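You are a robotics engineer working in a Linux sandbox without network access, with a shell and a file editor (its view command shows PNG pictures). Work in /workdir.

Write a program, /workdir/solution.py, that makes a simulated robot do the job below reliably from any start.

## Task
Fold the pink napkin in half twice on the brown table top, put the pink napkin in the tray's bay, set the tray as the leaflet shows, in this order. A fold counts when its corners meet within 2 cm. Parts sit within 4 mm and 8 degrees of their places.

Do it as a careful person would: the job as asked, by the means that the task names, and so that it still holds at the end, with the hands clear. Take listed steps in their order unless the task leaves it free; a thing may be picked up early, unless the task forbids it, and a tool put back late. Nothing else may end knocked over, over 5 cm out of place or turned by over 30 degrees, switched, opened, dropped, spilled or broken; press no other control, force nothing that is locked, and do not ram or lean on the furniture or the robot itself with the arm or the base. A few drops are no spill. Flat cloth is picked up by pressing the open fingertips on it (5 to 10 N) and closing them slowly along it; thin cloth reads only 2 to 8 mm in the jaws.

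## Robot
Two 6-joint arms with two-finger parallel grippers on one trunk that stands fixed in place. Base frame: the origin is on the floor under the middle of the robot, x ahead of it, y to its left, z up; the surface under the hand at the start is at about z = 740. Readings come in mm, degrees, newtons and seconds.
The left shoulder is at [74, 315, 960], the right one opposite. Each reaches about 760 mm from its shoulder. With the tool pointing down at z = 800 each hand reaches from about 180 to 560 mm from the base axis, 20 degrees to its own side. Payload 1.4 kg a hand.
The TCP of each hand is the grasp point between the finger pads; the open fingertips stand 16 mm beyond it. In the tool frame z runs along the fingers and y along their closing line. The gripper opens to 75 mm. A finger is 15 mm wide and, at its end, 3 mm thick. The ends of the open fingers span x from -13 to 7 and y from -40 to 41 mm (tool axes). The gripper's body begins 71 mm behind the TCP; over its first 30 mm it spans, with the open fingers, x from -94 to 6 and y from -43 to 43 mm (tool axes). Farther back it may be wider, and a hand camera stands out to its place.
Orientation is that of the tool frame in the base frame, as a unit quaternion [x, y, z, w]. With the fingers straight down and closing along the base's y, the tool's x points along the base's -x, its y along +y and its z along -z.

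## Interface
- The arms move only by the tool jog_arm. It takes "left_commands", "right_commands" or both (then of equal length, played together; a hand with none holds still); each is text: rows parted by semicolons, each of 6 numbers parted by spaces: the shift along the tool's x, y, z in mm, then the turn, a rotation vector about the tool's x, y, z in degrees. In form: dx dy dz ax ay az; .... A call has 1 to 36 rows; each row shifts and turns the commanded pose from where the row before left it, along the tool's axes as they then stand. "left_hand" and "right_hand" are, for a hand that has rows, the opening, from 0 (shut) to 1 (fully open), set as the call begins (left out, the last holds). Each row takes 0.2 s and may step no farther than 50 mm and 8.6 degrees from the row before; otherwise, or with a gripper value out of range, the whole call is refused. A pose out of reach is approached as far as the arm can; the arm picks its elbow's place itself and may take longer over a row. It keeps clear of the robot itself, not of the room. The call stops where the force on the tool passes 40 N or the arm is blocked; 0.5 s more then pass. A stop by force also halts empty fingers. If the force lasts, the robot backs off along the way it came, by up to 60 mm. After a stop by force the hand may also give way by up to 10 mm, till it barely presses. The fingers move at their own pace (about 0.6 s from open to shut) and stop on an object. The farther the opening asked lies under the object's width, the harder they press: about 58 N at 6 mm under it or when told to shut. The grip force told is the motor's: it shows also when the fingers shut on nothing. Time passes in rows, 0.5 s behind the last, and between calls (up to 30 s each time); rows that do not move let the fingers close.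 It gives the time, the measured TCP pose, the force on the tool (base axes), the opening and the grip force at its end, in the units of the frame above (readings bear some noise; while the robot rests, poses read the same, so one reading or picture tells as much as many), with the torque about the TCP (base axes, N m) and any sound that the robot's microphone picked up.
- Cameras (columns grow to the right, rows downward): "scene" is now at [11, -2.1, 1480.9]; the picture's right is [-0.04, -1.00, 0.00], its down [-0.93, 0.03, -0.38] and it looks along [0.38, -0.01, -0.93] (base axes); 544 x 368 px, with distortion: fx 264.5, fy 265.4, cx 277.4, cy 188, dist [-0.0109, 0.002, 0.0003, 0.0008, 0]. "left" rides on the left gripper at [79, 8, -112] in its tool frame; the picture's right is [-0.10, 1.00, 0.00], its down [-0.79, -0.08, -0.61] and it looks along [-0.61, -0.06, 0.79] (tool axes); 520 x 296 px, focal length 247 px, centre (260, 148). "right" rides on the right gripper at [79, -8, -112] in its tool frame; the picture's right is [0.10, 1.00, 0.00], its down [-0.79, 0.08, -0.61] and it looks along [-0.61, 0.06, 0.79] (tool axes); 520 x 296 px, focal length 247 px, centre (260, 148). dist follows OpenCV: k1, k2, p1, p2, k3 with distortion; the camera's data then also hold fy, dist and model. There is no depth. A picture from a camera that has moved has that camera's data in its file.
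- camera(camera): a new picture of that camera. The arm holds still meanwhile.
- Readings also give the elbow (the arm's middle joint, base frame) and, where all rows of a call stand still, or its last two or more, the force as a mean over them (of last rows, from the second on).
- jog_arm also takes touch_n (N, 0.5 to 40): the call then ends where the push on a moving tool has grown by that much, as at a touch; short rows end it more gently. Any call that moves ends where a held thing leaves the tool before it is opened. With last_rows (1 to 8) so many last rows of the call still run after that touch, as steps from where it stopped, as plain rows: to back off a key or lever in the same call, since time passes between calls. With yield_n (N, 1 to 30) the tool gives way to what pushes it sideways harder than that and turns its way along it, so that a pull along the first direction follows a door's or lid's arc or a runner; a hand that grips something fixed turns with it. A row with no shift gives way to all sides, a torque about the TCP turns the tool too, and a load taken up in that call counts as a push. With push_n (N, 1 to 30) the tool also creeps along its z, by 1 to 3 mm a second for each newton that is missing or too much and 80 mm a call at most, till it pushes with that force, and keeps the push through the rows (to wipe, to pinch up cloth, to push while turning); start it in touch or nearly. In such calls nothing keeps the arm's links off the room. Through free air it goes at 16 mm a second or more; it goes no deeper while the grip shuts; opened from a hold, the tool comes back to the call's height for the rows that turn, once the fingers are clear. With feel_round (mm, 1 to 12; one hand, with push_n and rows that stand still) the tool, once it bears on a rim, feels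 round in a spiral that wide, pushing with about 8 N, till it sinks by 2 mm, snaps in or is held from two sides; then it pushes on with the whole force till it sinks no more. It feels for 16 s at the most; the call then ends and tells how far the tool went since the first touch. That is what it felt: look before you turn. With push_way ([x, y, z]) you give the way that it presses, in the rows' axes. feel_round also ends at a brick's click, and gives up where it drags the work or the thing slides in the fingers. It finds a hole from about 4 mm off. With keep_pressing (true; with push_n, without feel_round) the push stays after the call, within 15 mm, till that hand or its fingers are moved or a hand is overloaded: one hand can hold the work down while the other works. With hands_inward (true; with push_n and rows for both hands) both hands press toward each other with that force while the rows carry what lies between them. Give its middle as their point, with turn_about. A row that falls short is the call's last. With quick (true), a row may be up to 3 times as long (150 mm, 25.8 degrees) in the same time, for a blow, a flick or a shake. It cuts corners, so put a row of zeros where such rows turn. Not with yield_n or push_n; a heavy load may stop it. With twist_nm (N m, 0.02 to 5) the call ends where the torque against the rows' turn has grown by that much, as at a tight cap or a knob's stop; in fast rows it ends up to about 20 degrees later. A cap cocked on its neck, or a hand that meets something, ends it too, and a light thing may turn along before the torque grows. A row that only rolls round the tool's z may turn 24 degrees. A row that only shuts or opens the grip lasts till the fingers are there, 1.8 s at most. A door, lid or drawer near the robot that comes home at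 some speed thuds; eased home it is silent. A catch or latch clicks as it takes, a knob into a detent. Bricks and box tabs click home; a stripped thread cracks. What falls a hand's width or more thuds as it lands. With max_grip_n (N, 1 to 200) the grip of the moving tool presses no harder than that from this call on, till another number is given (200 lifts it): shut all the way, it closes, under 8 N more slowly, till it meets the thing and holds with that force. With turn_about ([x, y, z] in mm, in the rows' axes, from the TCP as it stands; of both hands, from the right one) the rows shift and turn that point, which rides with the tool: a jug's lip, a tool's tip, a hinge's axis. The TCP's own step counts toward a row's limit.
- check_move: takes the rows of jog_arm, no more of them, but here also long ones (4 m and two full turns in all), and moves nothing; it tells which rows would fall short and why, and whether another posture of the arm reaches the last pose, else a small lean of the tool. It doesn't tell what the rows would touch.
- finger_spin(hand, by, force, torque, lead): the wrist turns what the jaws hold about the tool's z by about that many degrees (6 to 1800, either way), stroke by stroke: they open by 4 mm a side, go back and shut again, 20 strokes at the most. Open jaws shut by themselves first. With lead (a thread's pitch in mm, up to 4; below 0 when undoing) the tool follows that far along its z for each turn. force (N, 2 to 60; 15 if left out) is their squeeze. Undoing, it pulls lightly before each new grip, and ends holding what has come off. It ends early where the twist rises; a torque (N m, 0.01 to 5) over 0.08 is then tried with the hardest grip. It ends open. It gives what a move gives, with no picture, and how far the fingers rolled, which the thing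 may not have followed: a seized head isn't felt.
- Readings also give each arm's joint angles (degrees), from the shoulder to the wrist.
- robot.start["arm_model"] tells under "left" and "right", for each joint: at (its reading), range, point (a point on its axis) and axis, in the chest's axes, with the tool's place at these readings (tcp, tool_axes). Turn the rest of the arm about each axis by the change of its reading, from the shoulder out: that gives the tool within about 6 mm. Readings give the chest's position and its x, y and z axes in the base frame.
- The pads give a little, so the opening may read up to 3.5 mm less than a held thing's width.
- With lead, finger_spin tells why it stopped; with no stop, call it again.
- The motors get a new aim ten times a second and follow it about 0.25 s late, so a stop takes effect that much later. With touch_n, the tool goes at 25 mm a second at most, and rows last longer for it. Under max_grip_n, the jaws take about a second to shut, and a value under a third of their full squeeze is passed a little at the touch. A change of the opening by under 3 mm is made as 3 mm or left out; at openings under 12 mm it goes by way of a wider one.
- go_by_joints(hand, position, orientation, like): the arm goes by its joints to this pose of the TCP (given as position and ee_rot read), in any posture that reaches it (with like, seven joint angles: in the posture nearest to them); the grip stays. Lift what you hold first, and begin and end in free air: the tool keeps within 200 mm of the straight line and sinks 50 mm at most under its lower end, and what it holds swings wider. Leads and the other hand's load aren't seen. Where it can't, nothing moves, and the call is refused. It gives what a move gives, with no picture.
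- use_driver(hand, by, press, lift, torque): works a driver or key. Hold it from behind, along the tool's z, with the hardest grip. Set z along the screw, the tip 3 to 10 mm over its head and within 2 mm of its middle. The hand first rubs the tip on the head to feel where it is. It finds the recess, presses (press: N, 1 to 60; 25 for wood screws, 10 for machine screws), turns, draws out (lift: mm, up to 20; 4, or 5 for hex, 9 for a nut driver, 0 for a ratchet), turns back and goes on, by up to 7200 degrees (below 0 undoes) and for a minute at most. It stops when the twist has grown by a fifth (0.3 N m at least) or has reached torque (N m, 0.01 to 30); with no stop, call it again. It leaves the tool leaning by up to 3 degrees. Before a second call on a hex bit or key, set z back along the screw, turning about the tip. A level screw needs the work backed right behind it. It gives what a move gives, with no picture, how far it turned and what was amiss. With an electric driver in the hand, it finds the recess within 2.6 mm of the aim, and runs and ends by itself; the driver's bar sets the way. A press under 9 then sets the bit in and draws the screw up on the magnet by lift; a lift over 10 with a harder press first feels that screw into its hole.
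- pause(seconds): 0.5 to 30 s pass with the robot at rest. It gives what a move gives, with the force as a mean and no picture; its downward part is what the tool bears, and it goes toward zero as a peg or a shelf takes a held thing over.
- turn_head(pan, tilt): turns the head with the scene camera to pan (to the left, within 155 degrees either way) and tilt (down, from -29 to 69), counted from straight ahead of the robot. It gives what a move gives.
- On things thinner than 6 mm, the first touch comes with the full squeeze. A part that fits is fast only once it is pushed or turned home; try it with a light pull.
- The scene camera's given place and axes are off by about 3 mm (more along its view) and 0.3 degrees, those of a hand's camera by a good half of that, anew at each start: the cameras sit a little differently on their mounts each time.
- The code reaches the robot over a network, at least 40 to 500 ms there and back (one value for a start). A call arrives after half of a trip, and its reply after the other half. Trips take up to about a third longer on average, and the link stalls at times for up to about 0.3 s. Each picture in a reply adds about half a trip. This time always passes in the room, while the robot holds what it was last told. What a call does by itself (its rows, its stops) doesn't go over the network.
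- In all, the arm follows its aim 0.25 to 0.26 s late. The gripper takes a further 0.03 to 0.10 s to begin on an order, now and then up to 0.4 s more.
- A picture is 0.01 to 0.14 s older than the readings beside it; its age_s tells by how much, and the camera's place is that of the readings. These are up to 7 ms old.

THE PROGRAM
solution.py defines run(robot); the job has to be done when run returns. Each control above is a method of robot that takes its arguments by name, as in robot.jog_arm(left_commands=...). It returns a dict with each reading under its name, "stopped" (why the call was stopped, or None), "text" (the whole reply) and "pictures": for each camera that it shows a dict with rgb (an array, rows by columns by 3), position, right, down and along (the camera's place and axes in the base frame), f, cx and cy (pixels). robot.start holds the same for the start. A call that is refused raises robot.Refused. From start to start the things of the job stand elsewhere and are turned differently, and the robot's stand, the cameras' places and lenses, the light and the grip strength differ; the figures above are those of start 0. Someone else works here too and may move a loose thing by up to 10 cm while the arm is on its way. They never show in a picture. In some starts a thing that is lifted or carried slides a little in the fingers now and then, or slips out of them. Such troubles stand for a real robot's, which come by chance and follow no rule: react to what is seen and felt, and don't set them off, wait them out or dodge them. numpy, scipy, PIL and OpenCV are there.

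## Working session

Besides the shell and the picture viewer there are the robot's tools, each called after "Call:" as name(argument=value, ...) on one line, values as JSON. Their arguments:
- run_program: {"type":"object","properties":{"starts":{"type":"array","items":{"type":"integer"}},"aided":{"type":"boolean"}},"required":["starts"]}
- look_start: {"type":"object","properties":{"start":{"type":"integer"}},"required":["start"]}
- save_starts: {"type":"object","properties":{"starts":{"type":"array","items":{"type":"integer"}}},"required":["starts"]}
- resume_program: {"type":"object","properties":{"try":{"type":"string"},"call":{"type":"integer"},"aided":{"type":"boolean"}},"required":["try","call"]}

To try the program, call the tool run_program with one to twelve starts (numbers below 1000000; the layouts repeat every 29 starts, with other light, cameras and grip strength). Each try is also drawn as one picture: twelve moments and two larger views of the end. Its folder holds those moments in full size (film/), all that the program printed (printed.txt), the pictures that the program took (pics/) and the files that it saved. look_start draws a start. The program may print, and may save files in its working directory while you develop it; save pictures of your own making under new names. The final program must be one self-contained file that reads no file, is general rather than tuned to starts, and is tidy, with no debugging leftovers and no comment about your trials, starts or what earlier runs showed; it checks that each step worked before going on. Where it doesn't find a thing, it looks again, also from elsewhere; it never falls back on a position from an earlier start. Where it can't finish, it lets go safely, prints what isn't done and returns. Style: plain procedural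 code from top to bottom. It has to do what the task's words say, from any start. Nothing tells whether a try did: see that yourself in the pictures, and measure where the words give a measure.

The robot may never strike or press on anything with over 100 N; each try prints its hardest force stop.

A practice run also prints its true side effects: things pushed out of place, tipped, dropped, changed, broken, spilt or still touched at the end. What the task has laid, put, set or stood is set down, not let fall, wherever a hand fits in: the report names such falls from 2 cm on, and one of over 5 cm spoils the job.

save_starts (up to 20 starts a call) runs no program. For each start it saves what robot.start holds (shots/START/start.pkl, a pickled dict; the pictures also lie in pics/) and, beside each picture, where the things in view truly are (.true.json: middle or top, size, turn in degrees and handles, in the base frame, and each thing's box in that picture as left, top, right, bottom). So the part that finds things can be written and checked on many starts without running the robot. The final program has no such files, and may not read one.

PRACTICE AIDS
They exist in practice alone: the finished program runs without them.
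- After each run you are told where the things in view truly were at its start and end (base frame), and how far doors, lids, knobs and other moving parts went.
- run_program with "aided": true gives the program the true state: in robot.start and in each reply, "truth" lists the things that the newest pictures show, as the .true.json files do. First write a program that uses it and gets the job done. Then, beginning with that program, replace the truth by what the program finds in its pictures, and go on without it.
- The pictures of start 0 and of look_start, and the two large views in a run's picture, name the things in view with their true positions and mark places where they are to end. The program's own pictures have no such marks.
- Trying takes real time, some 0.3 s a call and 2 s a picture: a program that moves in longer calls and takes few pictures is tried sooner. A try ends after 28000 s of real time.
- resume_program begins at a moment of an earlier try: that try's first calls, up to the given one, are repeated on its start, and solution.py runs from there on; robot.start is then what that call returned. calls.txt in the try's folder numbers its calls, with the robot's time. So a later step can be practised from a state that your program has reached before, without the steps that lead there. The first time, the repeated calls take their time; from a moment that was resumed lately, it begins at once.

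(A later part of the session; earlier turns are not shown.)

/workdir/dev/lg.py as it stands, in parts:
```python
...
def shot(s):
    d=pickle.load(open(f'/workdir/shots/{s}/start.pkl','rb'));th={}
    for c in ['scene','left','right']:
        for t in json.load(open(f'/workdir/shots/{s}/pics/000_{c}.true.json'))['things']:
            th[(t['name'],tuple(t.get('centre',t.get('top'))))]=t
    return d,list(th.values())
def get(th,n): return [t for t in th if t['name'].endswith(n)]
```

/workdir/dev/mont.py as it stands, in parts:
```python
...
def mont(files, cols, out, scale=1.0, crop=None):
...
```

```bash
cd /workdir && cat dev/lg.py dev/mont.py dev/ef.py dev/cal.py dev/cal2.py dev/tab.py dev/e7.py
```

```text
import sys; sys.path.insert(0,'/workdir/dev')
import pickle, numpy as np, cv2
from kin import *
from mont import mont
np.set_printoptions(precision=2,suppress=True,linewidth=170)
def views(run):
    L=pickle.load(open(f'/workdir/runs/{run}/log.pkl','rb'));o=[]
    for name,kw,r,last in L:
        if name=='camera': o.append((kw['camera'],r['pictures'][kw['camera']],last,r.get('truth')))
    return o
def axes(c): return np.array([c['right'],c['down'],c['along']]).T
def proj(c,P):
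    p=(np.asarray(P,float)-c['position'])@axes(c);x=p[...,0]/p[...,2];y=p[...,1]/p[...,2]
    if 'dist' in c:
        k1,k2,p1,p2,k3=c['dist'];r=x*x+y*y;g=1+k1*r+k2*r*r+k3*r**3
        x,y=x*g+2*p1*x*y+p2*(r+2*x*x),y*g+p1*(r+2*y*y)+2*p2*x*y
    return np.stack([x*c['f']+c['cx'],y*c.get('fy',c['f'])+c['cy']],-1)
def ortho(c,x0,x1,y0,y1,z,s=1):
    X,Y=np.meshgrid(np.arange(x1,x0,-s),np.arange(y1,y0,-s),indexing='ij')
    uv=proj(c,np.stack([X,Y,X*0+z],-1)).astype(np.float32)
    return cv2.remap(np.ascontiguousarray(c['rgb'][...,::-1]),uv[...,0],uv[...,1],cv2.INTER_CUBIC)
import json
def shot(s):
    d=pickle.load(open(f'/workdir/shots/{s}/start.pkl','rb'));th={}
    for c in ['scene','left','right']:
        for t in json.load(open(f'/workdir/shots/{s}/pics/000_{c}.true.json'))['things']:
            th[(t['name'],tuple(t.get('centre',t.get('top'))))]=t
    return d,list(th.values())
def get(th,n): return [t for t in th if t['name'].endswith(n)]
import sys, cv2, numpy as np
def mont(files, cols, out, scale=1.0, crop=None):
    ims=[]
    for f in files:
        im=cv2.imread(f) if isinstance(f,str) else f
        if crop: im=im[crop[1]:crop[3],crop[0]:crop[2]]
        im=cv2.resize(im,None,fx=scale,fy=scale,interpolation=cv2.INTER_CUBIC)
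        ims.append(im)
    h=max(i.shape[0] for i in ims); w=max(i.shape[1] for i in ims)
    rows=(len(ims)+cols-1)//cols
    M=np.zeros((rows*h,cols*w,3),np.uint8)
    for k,im in enumerate(ims):
        M[k//cols*h:k//cols*h+im.shape[0],k%cols*w:k%cols*w+im.shape[1]]=im
    cv2.imwrite(out,M)
if __name__=='__main__':
    mont(sys.argv[4:],int(sys.argv[2]),sys.argv[1],float(sys.argv[3]))
from lg import *
from scipy.optimize import least_squares
from scipy.ndimage import map_coordinates
def gmask(h,grow=7):
    m=np.zeros((296,520),np.uint8)
    for P in ([(193,119),(201,130),(201,296),(140,296),(86,238),(105,207),(170,150)],[(323,108),(350,138),(412,180),(458,242),(420,296),(337,296),(337,222)],[(264,229),(440,222),(430,296),(140,296),(150,264),(264,260)]):
        cv2.fillPoly(m,[np.array(P)],1)
    if h=='right': m=m[:,::-1]
    return cv2.dilate(np.ascontiguousarray(m),np.ones((2*grow+1,)*2,np.uint8))>0
def moved(c,x,about=None):
    R=Rot.from_rotvec(np.radians(x[3:6])).as_matrix();d=dict(c)
    a=c['position'] if about is None else about
    d['position']=a+R@(c['position']-a)+x[:3]
    for k in('right','down','along'): d[k]=R@c[k]
    return d
def tray_model(g):
    x0,x1,hx,y1,y2,y3,y4,r1,r2,r3,w=g[:11]
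    P=[];N=[]
    for y,r in((y1,r1),(y2,r2),(y3,r3),(y4,r1)):
        a=np.linspace(0,2*np.pi,48,endpoint=False);n=np.c_[np.cos(a),np.sin(a),0*a]
        P.append([hx,y,28]+r*n);N.append(n)
    t=np.linspace(-125,125,50);P.append(np.c_[t*0+x1,t,t*0+28]);N.append(np.tile([-1,0,0],(50,1)))
    P.append(np.c_[t*0+x0,t,t*0+28]);N.append(np.tile([1,0,0],(50,1)))
    t=np.linspace(70,135,16)
    for s in(1,-1):P.append(np.c_[t,t*0+s*w,t*0+28]);N.append(np.tile([0,-s,0],(16,1)))
    return np.vstack(P),np.vstack(N)
def search(img,c,P,N,k,mask):
    uv=proj(c,P);T=np.cross(N,[0,0,1.]);t=proj(c,P+T*.5)-uv;n=np.c_[-t[:,1],t[:,0]];n/=np.linalg.norm(n,axis=1)[:,None]
    n*=np.sign((n*(proj(c,P+N*.5)-uv)).sum(1))[:,None]
    s=np.arange(-k,k+.01,.25);Q=uv[:,None]+s[None,:,None]*n[:,None]
    I=map_coordinates(img,[Q[...,1],Q[...,0]],order=3,mode='nearest');G=np.gradient(I,axis=1)*4
    bad=map_coordinates(mask.astype(np.uint8),[Q[...,1],Q[...,0]],order=0,cval=1).any(1)
    j=G.argmax(1);g=G.max(1)
    ok=~bad&(j>0)&(j<len(s)-1)&(g>3)
    return uv+s[j][:,None]*n,n,ok
if __name__=='__main__':
    V=[v for v in views('004_start0') if v[0]=='right'];V=[V[i] for i in (0,1,2,3,4,5,6,8,10,11)]
    O=np.array([400,-225,740.]);g=np.array([63,140,101.5,101,32,-39,-101,19.5,31,16.5,132.])
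    X=np.zeros((len(V),6));m=gmask('right')
    imgs=[cv2.GaussianBlur(v[1]['rgb'][...,:2].mean(2),(0,0),.7) for v in V]
    tcp=[np.array(v[2]['right_position']) for v in V]
    for it,k in enumerate((14,10,6,4,3,2,2)):
        P,N=tray_model(g);obs=[search(imgs[i],moved(V[i][1],X[i],tcp[i]),P+O,N,k,m) for i in range(len(V))]
        def res(z):
            gg=z[:11].copy();gg[1]=140;gg[10]=132
            if it<3: gg=g
            P,N=tray_model(gg);o=[]
            for i,(q,n,ok) in enumerate(obs):
                x=z[11+6*i:17+6*i];o+=[((proj(moved(V[i][1],x,tcp[i]),P+O)-q)*n).sum(1)[ok],x*.01]
            return np.concatenate(o+[(z[:11]-g)*.01])
        r=least_squares(res,np.r_[g,X.ravel()],loss='cauchy',f_scale=k/5);X=r.x[11:].reshape(-1,6)
        if it>=3:g=r.x[:11]
        print(k,np.median(abs(r.fun)),g)
    for v,x,o in zip(V,X,obs):
        R=Rot.from_quat(v[2]['right_ee_rot']).as_matrix()
        print(np.delete(v[2]['right_joint angles'],2),x,'tool',R.T@x[:3],R.T@x[3:],o[2].sum())
from ef import *
G=np.array([63.7,140,101.9,102,32,-39.05,-102,19.7,30.7,16.73,132.])
def full_model(hw=20):
    P,N=tray_model(G);P=[P];N=[N]
    t=np.linspace(-130,55,40)
    for s in(1,-1):P.append(np.c_[t,t*0+s*132,t*0+hw]);N.append(np.tile([0,-s,0],(40,1)))
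    t=np.linspace(-125,125,40);P.append(np.c_[t*0-140,t,t*0+hw]);N.append(np.tile([1,0,0],(40,1)))
    return np.vstack(P),np.vstack(N)
def fit(c,h,O,tcp):
    m=gmask(h);P,N=tray_model(G);P=P+O
    g=np.log(c['rgb'][...,:2].mean(2)+10)*100
    b=cv2.GaussianBlur(g,(0,0),2.5);gy,gx=np.gradient(b);gx[m]=0;gy[m]=0
    nrm=np.maximum(1,np.hypot(gx,gy)/2);gx/=nrm;gy/=nrm
    uv=proj(c,P);T=np.cross(N,[0,0,1.]);t=proj(c,P+T*.5)-uv;n=np.c_[-t[:,1],t[:,0]];n/=np.linalg.norm(n,axis=1)[:,None]
    n*=np.sign((n*(proj(c,P+N*.5)-uv)).sum(1))[:,None]
    best=(-1,)
    A=axes(c)
    for a in np.arange(-6,6.1,.6):
      for e in np.arange(-6,6.1,.6):
        w=A[:,0]*a+A[:,1]*e;x=np.r_[np.cross(np.radians(w),tcp-c['position']),w]
        u=proj(moved(c,x,tcp),P);sc=(map_coordinates(gx,u.T[::-1],order=0)*n[:,0]+map_coordinates(gy,u.T[::-1],order=0)*n[:,1]).sum()
        if sc>best[0]:best=(sc,x)
    x=best[1];img=cv2.GaussianBlur(g,(0,0),.7)
    for k in (8,5,4,3,2,2):
        q,n,ok=search(img,moved(c,x,tcp),P,N,k,m)
        f=lambda x:np.r_[((proj(moved(c,x,tcp),P)-q)*n).sum(1)[ok],x*.02]
        r=least_squares(f,x,loss='cauchy',f_scale=k/6);x=r.x
    cov=np.linalg.inv(r.jac.T@r.jac)*.3**2
    return x,ok.sum(),np.percentile(abs(r.fun),80),cov
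if __name__=='__main__':
  D=[]
  for s in (7,11,3,22):
    O=np.array([*get(shot(s)[1],'tray')[0]['centre'][:2],740])
    for h,c,last,tr in views(f'009_start{s}'):
        tcp=np.array(last[h+'_position']);x,n,e,cov=fit(c,h,O,tcp)
        D.append((s,h,np.delete(last[h+'_joint angles'],2),tcp,Rot.from_quat(last[h+'_ee_rot']).as_matrix(),x,n,e,cov))
        if s==7:print(s,h[0],D[-1][2].round(),x.round(1),n,round(e,2),np.sqrt(np.diag(cov)).max().round(1))
  pickle.dump(D,open('cal.pkl','wb'))
from ef import *
D=pickle.load(open('cal.pkl','rb'))
def torques(h,q):
    p,R,(sh,el,wr,w2)=fk(h,q,True)
    g=p+R@[-40,0,-90];s=SIDE[h];ax=rz(-s*q[0])@[0,1,0];d=(w2-wr)/74
    a6=np.cross(d,ax)*s;a7=-s*R[:,2]
    ms=[((sh+el)/2,1.2),(el,.4),((el+wr)/2,.9),((wr+w2)/2,.4),(w2,.4),(g,.7)]
    T=lambda o,a,k:sum(np.cross((c-o)/1000,[0,0,-9.8*m])@a for c,m in ms[k:])
    return np.array([0,T(sh,ax,0),T(el,ax,2),T(wr,ax,3),T(w2,a6,5),T(w2,a7,5)])
def pred(h,q,z,mode):
    t=torques(h,q);dq=z[:6]*('o' in mode)+z[6:12]*t*('c' in mode)+z[18:24]*np.tanh(t/.05)*('b' in mode)
    p0,R0=fk(h,q);p,R=fk(h,q+dq)
    if 't' in mode: p=p+R@z[12:15]
    if 'r' in mode: R=R@Rot.from_rotvec(np.radians(z[15:18])).as_matrix()
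    if 'w' in mode: p=p+z[24:27]
    return np.r_[p-p0,np.degrees(Rot.from_matrix(R@R0.T).as_rotvec())]
for s in (7,11,3,22):
  for h in ('right','left'):
    d=[v for v in D if v[0]==s and v[1]==h and v[7]<.3 and v[6]>140]
    if len(d)<4: continue
    W=[np.linalg.cholesky(np.linalg.inv(v[8]+np.diag([.3]*3+[.1]*3)**2)).T for v in d]
    for mode in (('ot','otw','otc','otcw','otcbr','otcbrw') if h=='right' else ('otc',)):
        f=lambda z:np.r_[np.concatenate([w@(pred(h,v[2],z,mode)-v[5]) for v,w in zip(d,W)]),z*np.r_[[.3]*6,[2]*6,[.1]*3,[1]*3,[2]*6,[.1]*3]]
        r=least_squares(f,np.zeros(27),loss='soft_l1',f_scale=2);z=r.x
        E=np.array([pred(h,v[2],z,mode)-v[5] for v in d])
        print(s,h[0],len(d),mode,'res',np.median(abs(E),0).round(1),'off',z[:6].round(1),'t',z[12:15].round(1),*(('c',z[7:12].round(2)) if 'c' in mode else ()),*(('r',z[15:18].round(1),'b',z[19:24].round(1)) if 'b' in mode else ()),*(('w',z[24:27].round(1)) if 'w' in mode else ()))
import json,pickle,numpy as np
for s in range(40):
    d=pickle.load(open(f'shots/{s}/start.pkl','rb'))
    th={}
    for c in ['scene','left','right']:
        for t in json.load(open(f'shots/{s}/pics/000_{c}.true.json'))['things']:
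            th[(t['name'],tuple(t.get('centre',t.get('top'))))]=t
    print('---',s,'L',d['left_position'],'R',d['right_position'],'head',d['head pan, tilt'],'cam',d['pictures']['scene']['position'],round(d['pictures']['scene']['f']), 'chest',d['chest position'])
    o=[]
    for (n,c),t in sorted(th.items()):
        nm=n.split()[-1]
        if nm=='napkin':
            cs=np.array(t['corners']); o.append(f"nap {[int(x) for x in c]} side {np.linalg.norm(cs[0]-cs[1]):.0f},{np.linalg.norm(cs[1]-cs[2]):.0f} ")
        else: o.append(f"{nm} {[int(x) for x in c]} {[int(x) for x in t['size']]} {t['yaw']:.0f}"+(f" t{t['tilt']}" if t.get('tilt') else ''))
    print('; '.join(o))
def body(robot):
    QUIET[0]=1
    h='right'
    def view(p,o):
        R=ori(*o)
        if margin(ik(h,np.array(p,float),R))<1: print('skip',p,o); return
        jog(h,[*S.cmd[h][0][:2],900]);jog(h,[*p[:2],900],R);jog(h,p);call('camera',camera=h)
    jog(h,[400,-150,950],ori(20,30),grip=1)
    view([505,75,815],(62,45))
    view([570,70,850],(55,50))
    view([370,0,775],(60,35))
    view([345,-10,770],(45,20))
    view([335,135,785],(80,35))
    jog(h,[*S.cmd[h][0][:2],950]);jog(h,[380,-120,900],ori(0,0))
    h='left'
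    goj(h,[380,60,950],ori(-90,45));call('camera',camera=h)
    jog('right',[380,-120,900],ori(-90,0));call('camera',camera=h)
    jog('right',[380,-120,900],ori(0,0),grip=0);jog('right',[380,-120,900],ori(90,0));call('camera',camera=h)
```

```bash
cd /workdir && cat runs/010_start9/printed.txt; python3 dev/mont.py /tmp/m.png 2 1.7 runs/010_start9/pics/0{06,11,16,21,26}_right.png; python3 dev/mont.py /tmp/m2.png 2 1.7 runs/010_start9/pics/03{1,4,8}_left.png
```

```text
(no output)
```

View /tmp/m.png

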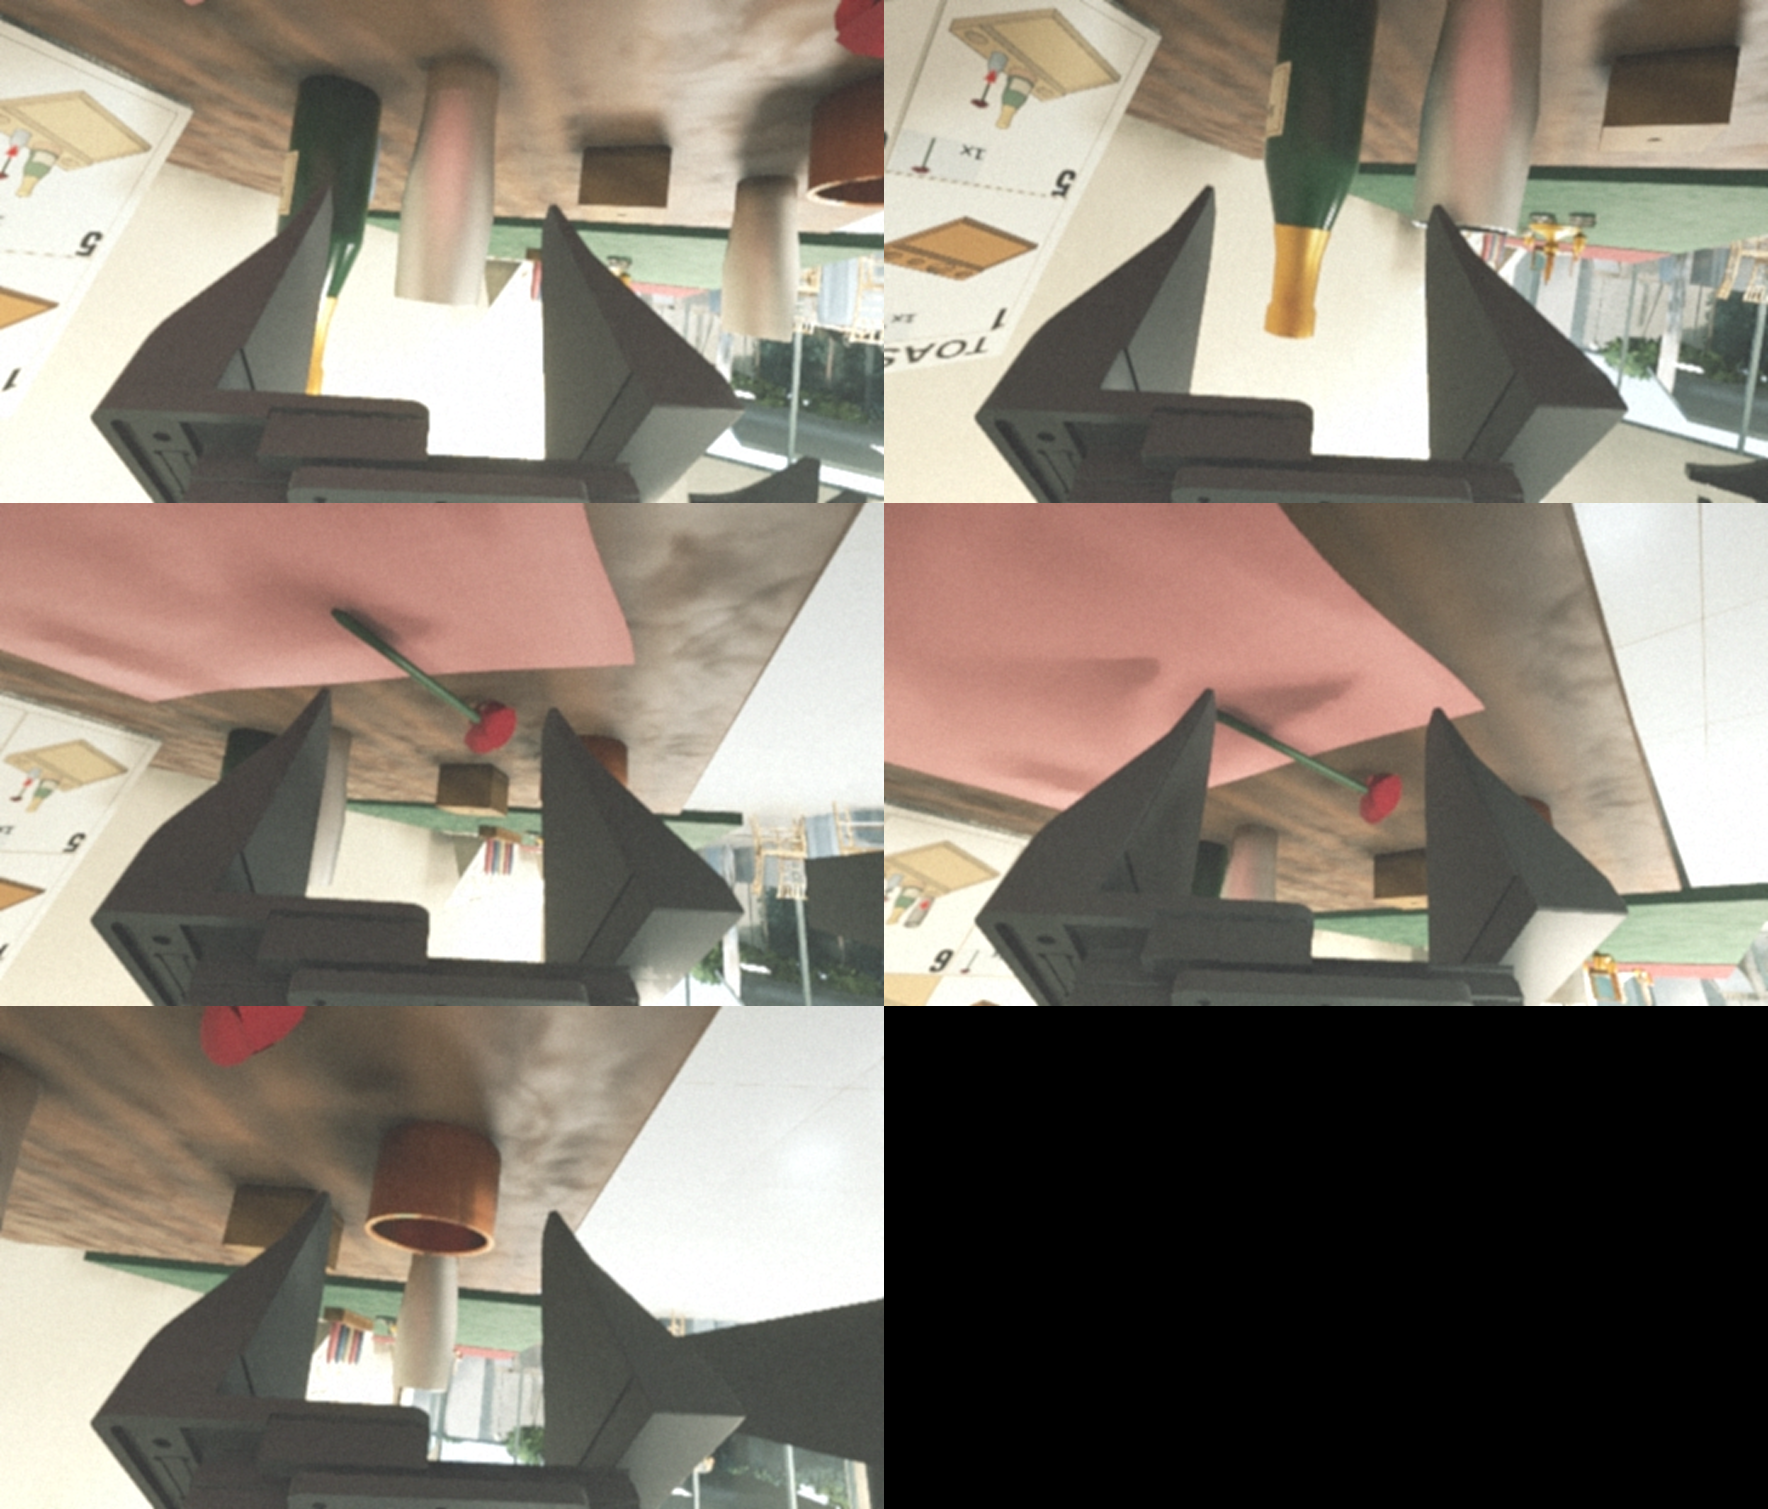

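View /tmp/m2.png

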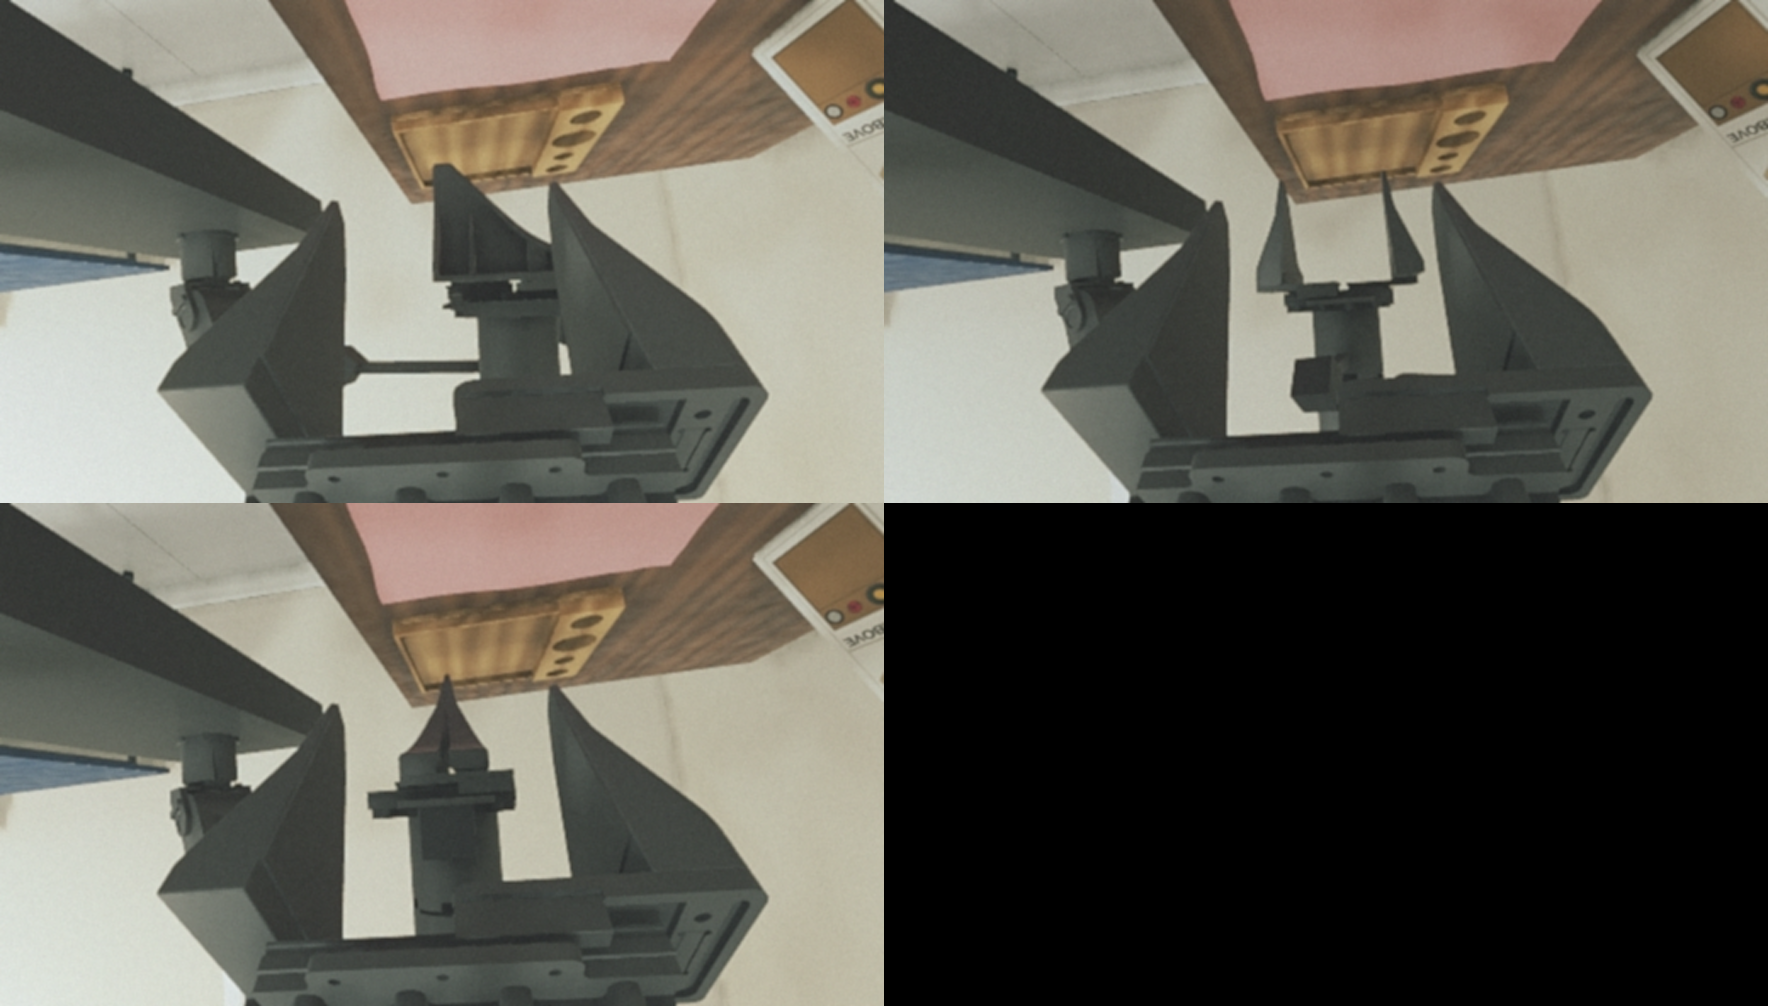

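```bash
cd /workdir && python3 - <<'E'
import sys; sys.path.insert(0,'dev')
from lg import *
for s in range(29):
    d,th=shot(s)
    o=[]
    for t in sorted(th,key=lambda t:t['name'].split()[-1]):
        c=t.get('centre',t.get('top'));nm=t['name'].split()[-1]
        o.append(f"{nm[:4]} {c[0]:.0f},{c[1]:.0f}"+(f" y{t['yaw']:.0f} t{t.get('tilt')}" if nm=='rose' else ''))
    print(s,'; '.join(o))
d,th=shot(0)
for t in th: print(t)
E
cat start0/pics/000_scene.json
```

```text
0 bay 365,-225; bloc 410,485; bott 603,378; flut 416,327; flut 604,490; napk 425,104; rose 280,249 y36 t83; slee 311,423; top 590,100; tray 400,-225; vase 288,340
1 bay 315,-325; bloc 360,385; bott 278,215; flut 230,414; flut 472,445; leaf 654,77; napk 391,-7; rose 205,303 y112 t83; slee 201,209; top 540,0; tray 350,-325; vase 594,345
2 bay 415,-375; bloc 460,335; bott 583,229; flut 422,195; flut 482,460; napk 458,-47; rose 473,407 y-99 t83; slee 312,185; top 640,-50; tray 450,-375; vase 331,293
3 bay 315,-275; bloc 360,435; bott 562,297; flut 235,391; flut 444,355; leaf 696,17; napk 375,54; rose 412,253 y100 t83; slee 239,268; top 540,50; tray 350,-275; vase 344,343
4 bay 465,-325; bloc 510,385; bott 503,307; flut 582,306; flut 553,214; napk 555,-9; rose 736,367 y-60 t83; slee 384,266; top 690,0; tray 500,-325; vase 430,343
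5 bay 365,-375; bloc 410,335; bott 424,164; flut 672,218; flut 586,163; napk 391,-55; rose 277,407 y123 t83; slee 336,234; top 590,-50; tray 400,-375; vase 275,311
6 bay 465,-275; bloc 510,435; bott 528,261; flut 682,405; flut 606,280; napk 566,45; rose 589,500 y-17 t83; slee 443,311; top 690,50; tray 500,-275; vase 442,495
7 bay 415,-225; bloc 460,485; bott 493,328; flut 369,297; flut 349,572; napk 506,103; rose 616,484 y-143 t83; slee 347,378; top 640,100; tray 450,-225; vase 565,308
8 bay 465,-325; bloc 510,385; bott 749,272; flut 579,256; flut 441,288; napk 530,-10; rose 669,370 y-100 t83; slee 343,218; top 690,0; tray 500,-325; vase 408,386
9 bay 415,-425; bloc 460,285; bott 621,155; flut 535,146; flut 363,344; napk 475,-96; rose 398,57 y-168 t83; slee 346,203; top 640,-100; tray 450,-425; vase 652,219
10 bay 415,-425; bloc 460,285; bott 356,279; flut 511,198; flut 684,60; napk 475,-96; rose 343,94 y-152 t84; slee 699,171; top 640,-100; tray 450,-425; vase 486,107
11 bay 365,-275; bloc 414,376; bott 326,409; flut 357,271; flut 517,287; napk 425,54; rose 501,424 y68 t83; slee 250,291; top 590,50; tray 400,-275; vase 561,456
12 bay 465,-375; bloc 510,335; bott 502,239; flut 369,345; flut 392,172; napk 531,-64; rose 614,271 y32 t83; slee 755,194; top 690,-50; tray 500,-375; vase 529,406
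13 bay 415,-375; bloc 460,335; bott 342,347; flut 445,158; flut 484,230; napk 444,-39; rose 518,426 y141 t83; slee 393,252; top 640,-50; tray 450,-375; vase 615,168
14 bay 465,-425; bloc 510,285; bott 661,153; flut 362,231; flut 516,144; napk 525,-96; rose 381,156 y83 t83; slee 398,328; top 690,-100; tray 500,-425; vase 658,325
15 bay 315,-325; bloc 360,385; bott 300,249; flut 244,355; flut 456,219; napk 361,5; rose 528,417 y31 t83; slee 554,282; top 540,0; tray 350,-325; vase 324,476
16 bay 465,-325; bloc 510,385; bott 758,259; flut 453,302; flut 364,223; napk 525,4; rose 532,156 y134 t83; slee 668,258; top 690,0; tray 500,-325; vase 411,373
17 bay 365,-425; bloc 410,285; bott 437,183; flut 322,246; flut 240,151; napk 425,-96; rose 272,55 y150 t83; slee 349,155; top 590,-100; tray 400,-425; vase 477,326
18 bay 465,-325; bloc 604,431; bott 525,255; flut 492,503; flut 739,267; napk 504,-4; rose 614,385 y126 t83; slee 349,332; top 690,0; tray 500,-325; vase 482,371
19 bay 365,-425; bloc 388,309; bott 363,192; flut 309,113; flut 458,368; napk 399,-110; rose 379,351 y76 t82; slee 695,143; top 590,-100; tray 400,-425; vase 494,233
20 bay 415,-275; bloc 460,435; bott 657,259; flut 548,333; flut 582,415; napk 507,47; rose 396,414 y11 t83; slee 320,359; top 640,50; tray 450,-275; vase 305,267
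21 bay 465,-325; bloc 510,385; bott 432,391; flut 594,264; flut 742,350; napk 533,-9; rose 397,270 y-180 t83; slee 510,268; top 690,0; tray 500,-325; vase 505,510
22 bay 465,-225; bloc 510,485; bott 733,363; flut 565,314; flut 630,575; napk 525,104; rose 448,301 y40 t83; slee 394,404; top 690,100; tray 500,-225; vase 417,502
23 bay 365,-425; bloc 410,285; bott 296,235; flut 540,262; flut 319,106; napk 425,-96; rose 501,148 y45 t83; slee 321,348; top 590,-100; tray 400,-425; vase 250,104
24 bay 415,-375; bloc 460,335; bott 618,318; flut 425,430; flut 423,184; napk 532,-49; rose 305,357 y65 t83; slee 329,192; top 640,-50; tray 450,-375; vase 639,226
25 bay 365,-325; bloc 410,385; bott 591,390; flut 325,236; flut 310,377; leaf 740,-175; napk 425,4; rose 440,136 y144 t83; slee 632,247; top 590,0; tray 400,-325; vase 494,245
26 bay 365,-375; bloc 410,335; bott 444,197; flut 490,415; flut 659,191; napk 473,-55; rose 613,298 y149 t83; slee 342,199; top 590,-50; tray 400,-375; vase 276,203
27 bay 315,-375; bloc 360,335; bott 335,436; flut 513,280; flut 597,192; leaf 651,-187; napk 375,-46; rose 414,179 y98 t83; slee 285,175; top 540,-50; tray 350,-375; vase 272,325
28 bay 465,-275; bloc 510,435; bott 672,304; flut 417,344; flut 557,300; napk 525,54; rose 499,189 y112 t83; slee 434,274; top 690,50; tray 500,-275; vase 411,470
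{'name': 'pink napkin', 'centre': [425.0, 104.0, 740.0], 'corners': [[584.0, 265.0, 741.0], [260.0, 274.0, 741.0], [258.0, -50.0, 741.0], [581.0, -59.0, 742.0]], 'top_z': 742.0, 'own_corners': [[260.0, 274.0, 741.0], [258.0, -50.0, 741.0], [581.0, -59.0, 742.0], [584.0, 265.0, 741.0]], 'lies_open': 1.0, 'box': [244, 25, 520, 211]}
{'name': 'brown table top', 'top': [590.0, 100.0, 740.0], 'size': [1280.0, 740.0], 'yaw': -90.0}
{'name': "tray's bay", 'top': [365.0, -225.0, 748.0], 'size': [250.0, 196.0], 'yaw': -90.0}
{'name': 'toasting flute', 'centre': [416.0, 327.0, 799.0], 'size': [47.0, 45.0, 118.0], 'yaw': -170.0, 'tilt': 0, 'foot_top_z': [740.0, 858.0], 'box': [469, 150, 520, 219]}
{'name': 'copper bottle sleeve', 'centre': [311.0, 423.0, 762.0], 'size': [61.0, 61.0, 44.0], 'yaw': -159.0, 'tilt': 0, 'foot_top_z': [740.0, 784.0]}
{'name': 'slim vase', 'centre': [288.0, 340.0, 782.0], 'size': [32.0, 32.0, 84.0], 'yaw': -84.0, 'tilt': 0, 'foot_top_z': [740.0, 824.0]}
{'name': 'toasting flute', 'centre': [604.0, 490.0, 799.0], 'size': [47.0, 45.0, 118.0], 'yaw': 100.0, 'tilt': 0, 'foot_top_z': [740.0, 858.0], 'box': [486, 228, 520, 282]}
{'name': 'small sparkling wine bottle', 'centre': [603.0, 378.0, 832.0], 'size': [52.0, 52.0, 184.0], 'yaw': 172.0, 'tilt': 0, 'foot_top_z': [740.0, 924.0], 'box': [434, 221, 503, 296]}
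{'name': 'silk rose', 'centre': [280.0, 249.0, 750.0], 'size': [34.0, 34.0, 116.0], 'yaw': 36.0, 'tilt': 83, 'foot_top_z': [720.0, 779.0], 'box': [449, 64, 520, 106]}
{'name': 'rose block', 'centre': [410.0, 485.0, 761.0], 'size': [56.0, 56.0, 43.0], 'yaw': -90.0, 'tilt': 0, 'foot_top_z': [740.0, 783.0]}
{'name': 'oak toast tray', 'centre': [400.0, -225.0, 754.0], 'size': [264.0, 280.0, 28.0], 'yaw': -90.0, 'tilt': 0, 'foot_top_z': [740.0, 768.0], 'box': [0, 0, 236, 195]}
{"position": [11.0, -2.1, 1480.9], "right": [-0.0358, -0.9994, 0.0], "down": [-0.9262, 0.0332, -0.3756], "along": [0.3754, -0.0135, -0.9268], "f": 264.5, "cx": 277.4, "cy": 188.0, "fy": 265.4, "dist": [-0.0109, 0.002, 0.0003, 0.0008, 0], "model": "radial", "age_s": 0.118}
```

View /workdir/start0/pics/000_scene.png

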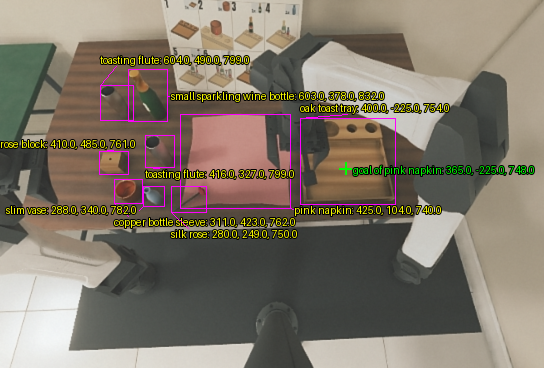

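```bash
cd /workdir && ls pics runs/003_start0/pics runs/004_start0/pics | head -80; ls /tmp/*.png | head -50
```

```text
pics:

runs/003_start0/pics:
000_left.json
000_left.png
000_right.json
000_right.png
000_scene.json
000_scene.png
003_scene.json
003_scene.png
005_right.json
005_right.png

runs/004_start0/pics:
000_left.json
000_left.png
000_right.json
000_right.png
000_scene.json
000_scene.png
004_scene.json
004_scene.png
006_scene.json
006_scene.png
008_scene.json
008_scene.png
011_right.json
011_right.png
030_right.json
030_right.png
032_right.json
032_right.png
035_right.json
035_right.png
038_right.json
038_right.png
040_right.json
040_right.png
043_right.json
043_right.png
045_right.json
045_right.png
047_right.json
047_right.png
050_right.json
050_right.png
052_right.json
052_right.png
055_right.json
055_right.png
061_left.json
061_left.png
066_left.json
066_left.png
070_left.json
070_left.png
075_left.json
075_left.png
080_left.json
080_left.png
085_left.json
085_left.png
089_left.json
089_left.png
/tmp/m.png
/tmp/m2.png
```

```bash
cd /workdir && python3 - <<'E'
import sys; sys.path.insert(0,'dev')
from lg import *
a=cv2.imread('runs/003_start0/pics/005_right.png')[::-1,::-1]
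b=cv2.imread('runs/004_start0/pics/011_right.png')[::-1,::-1]
mont([a,b],1,'/tmp/m.png',2.6)
E
```

```text
(no output)
```

View /tmp/m.png

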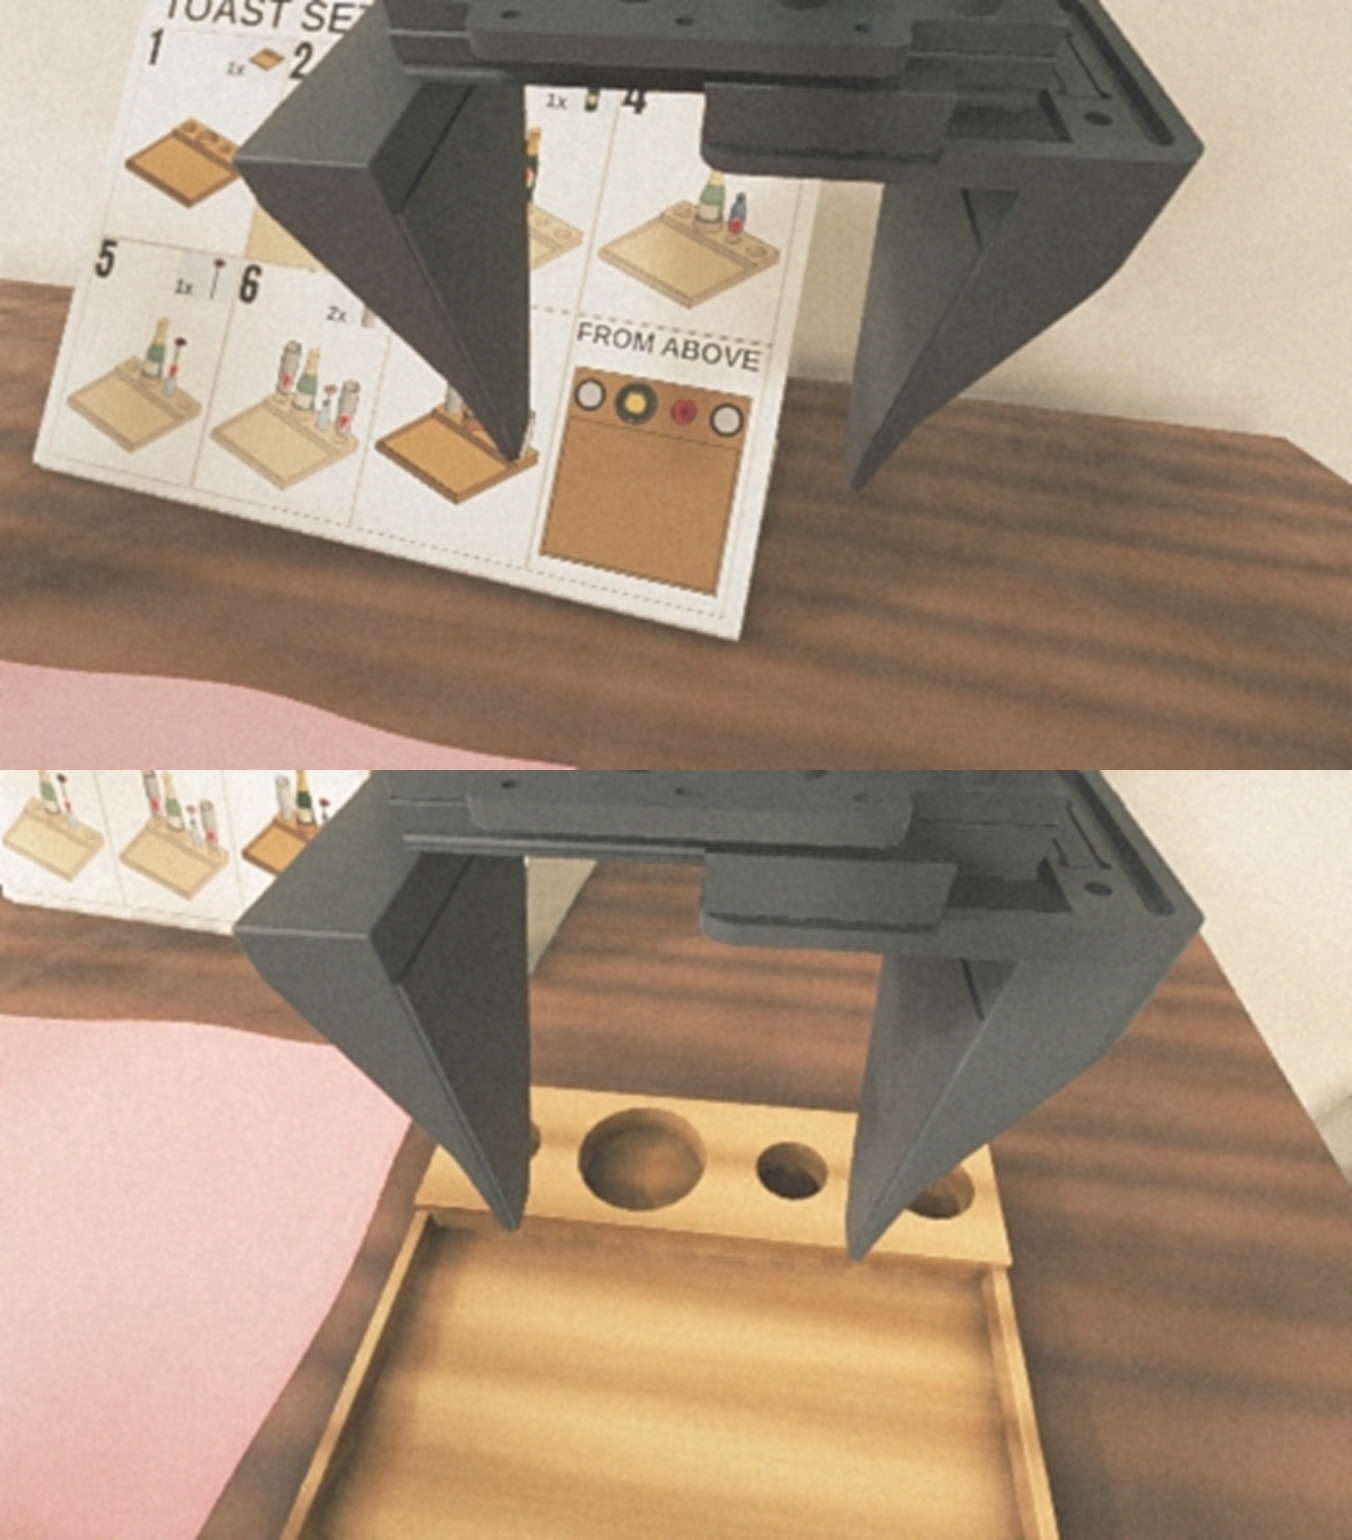

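```bash
cd /workdir && python3 - <<'E'
import sys; sys.path.insert(0,'dev')
from lg import *
for s in range(0,29,2):
    d,th=shot(s)
    print(s,d['left_position'],d['right_position'],d['head pan, tilt'],[ (t['centre'],t['size'],t['yaw'],t.get('tilt')) for t in get(th,'leaflet')])
for s in (1,3,25,27):
    print(get(shot(s)[1],'leaflet'))
d,th=shot(0);print(d.keys()); print(d['pictures']['left']['position'],d['pictures']['left']['right'],d['left_ee_rot'],type(d['left_position']))
E
python3 dev/mont.py /tmp/m.png 3 1.1 shots/{1,4,10,16,19,24}/pics/000_scene.png
```

```text
0 [210.6, 506.8, 958.1] [271.5, -46.8, 959.2] [-2.1, 67.9] []
2 [269.6, 452.0, 957.1] [313.8, -115.1, 985.1] [4.2, 57.4] []
4 [249.3, 482.9, 956.5] [315.1, -110.3, 959.5] [-3.5, 53.1] []
6 [232.0, 497.1, 1014.8] [265.9, -59.0, 959.7] [-4.0, 54.3] []
8 [251.9, 480.1, 957.3] [311.6, -119.0, 959.5] [-7.0, 58.6] []
10 [286.0, 431.0, 1015.8] [338.9, -256.3, 997.4] [3.9, 51.0] []
12 [319.8, 531.2, 958.7] [305.7, -132.6, 994.8] [11.4, 59.5] []
14 [275.2, 443.6, 956.8] [330.6, -214.7, 959.2] [1.1, 54.8] []
16 [344.6, 199.5, 959.1] [317.3, -108.0, 958.9] [2.3, 54.6] []
18 [241.8, 489.9, 956.7] [322.1, -83.9, 959.3] [5.6, 57.9] []
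20 [299.1, 555.9, 959.5] [266.0, -57.1, 959.9] [-5.2, 48.8] []
22 [292.3, 265.1, 980.1] [269.6, -63.7, 989.2] [-0.4, 54.5] []
24 [257.3, 471.3, 958.0] [351.5, -171.3, 959.6] [2.7, 59.5] []
26 [266.3, 458.6, 957.5] [291.8, -163.3, 1021.2] [8.1, 55.3] []
28 [360.6, 292.4, 958.9] [323.0, -90.0, 959.5] [-6.1, 58.7] []
[{'name': 'leaflet', 'centre': [654.0, 77.0, 873.0], 'size': [420.0, 193.0, 265.0], 'yaw': -88.0, 'tilt': 0, 'foot_top_z': [740.0, 1005.0], 'box': [189, 185, 415, 296]}]
[{'name': 'leaflet', 'centre': [696.0, 17.0, 873.0], 'size': [420.0, 193.0, 265.0], 'yaw': -99.0, 'tilt': 0, 'foot_top_z': [740.0, 1005.0], 'box': [183, 192, 383, 296]}]
[{'name': 'leaflet', 'centre': [740.0, -175.0, 873.0], 'size': [420.0, 193.0, 265.0], 'yaw': -95.0, 'tilt': 0, 'foot_top_z': [740.0, 1005.0], 'box': [81, 215, 319, 296]}]
[{'name': 'leaflet', 'centre': [651.0, -187.0, 873.0], 'size': [420.0, 193.0, 265.0], 'yaw': -87.0, 'tilt': 0, 'foot_top_z': [740.0, 1005.0], 'box': [14, 163, 301, 296]}]
dict_keys(['stopped', 'text', 'clock', 'left_position', 'left_ee_rot', 'left_ft_force', 'left_ft_torque', 'left_gripper_width', 'left_grasp_force', 'left_joint angles', 'left_elbow', 'right_position', 'right_ee_rot', 'right_ft_force', 'right_ft_torque', 'right_gripper_width', 'right_grasp_force', 'right_joint angles', 'right_elbow', 'chest position', 'chest axes', 'head pan, tilt', 'pictures', 'arm_model'])
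[ 131.5  513.7 1069.7] [0.09 1.   0.01] [-0.003, 1.0, 0.002, 0.002] <class 'list'>
```

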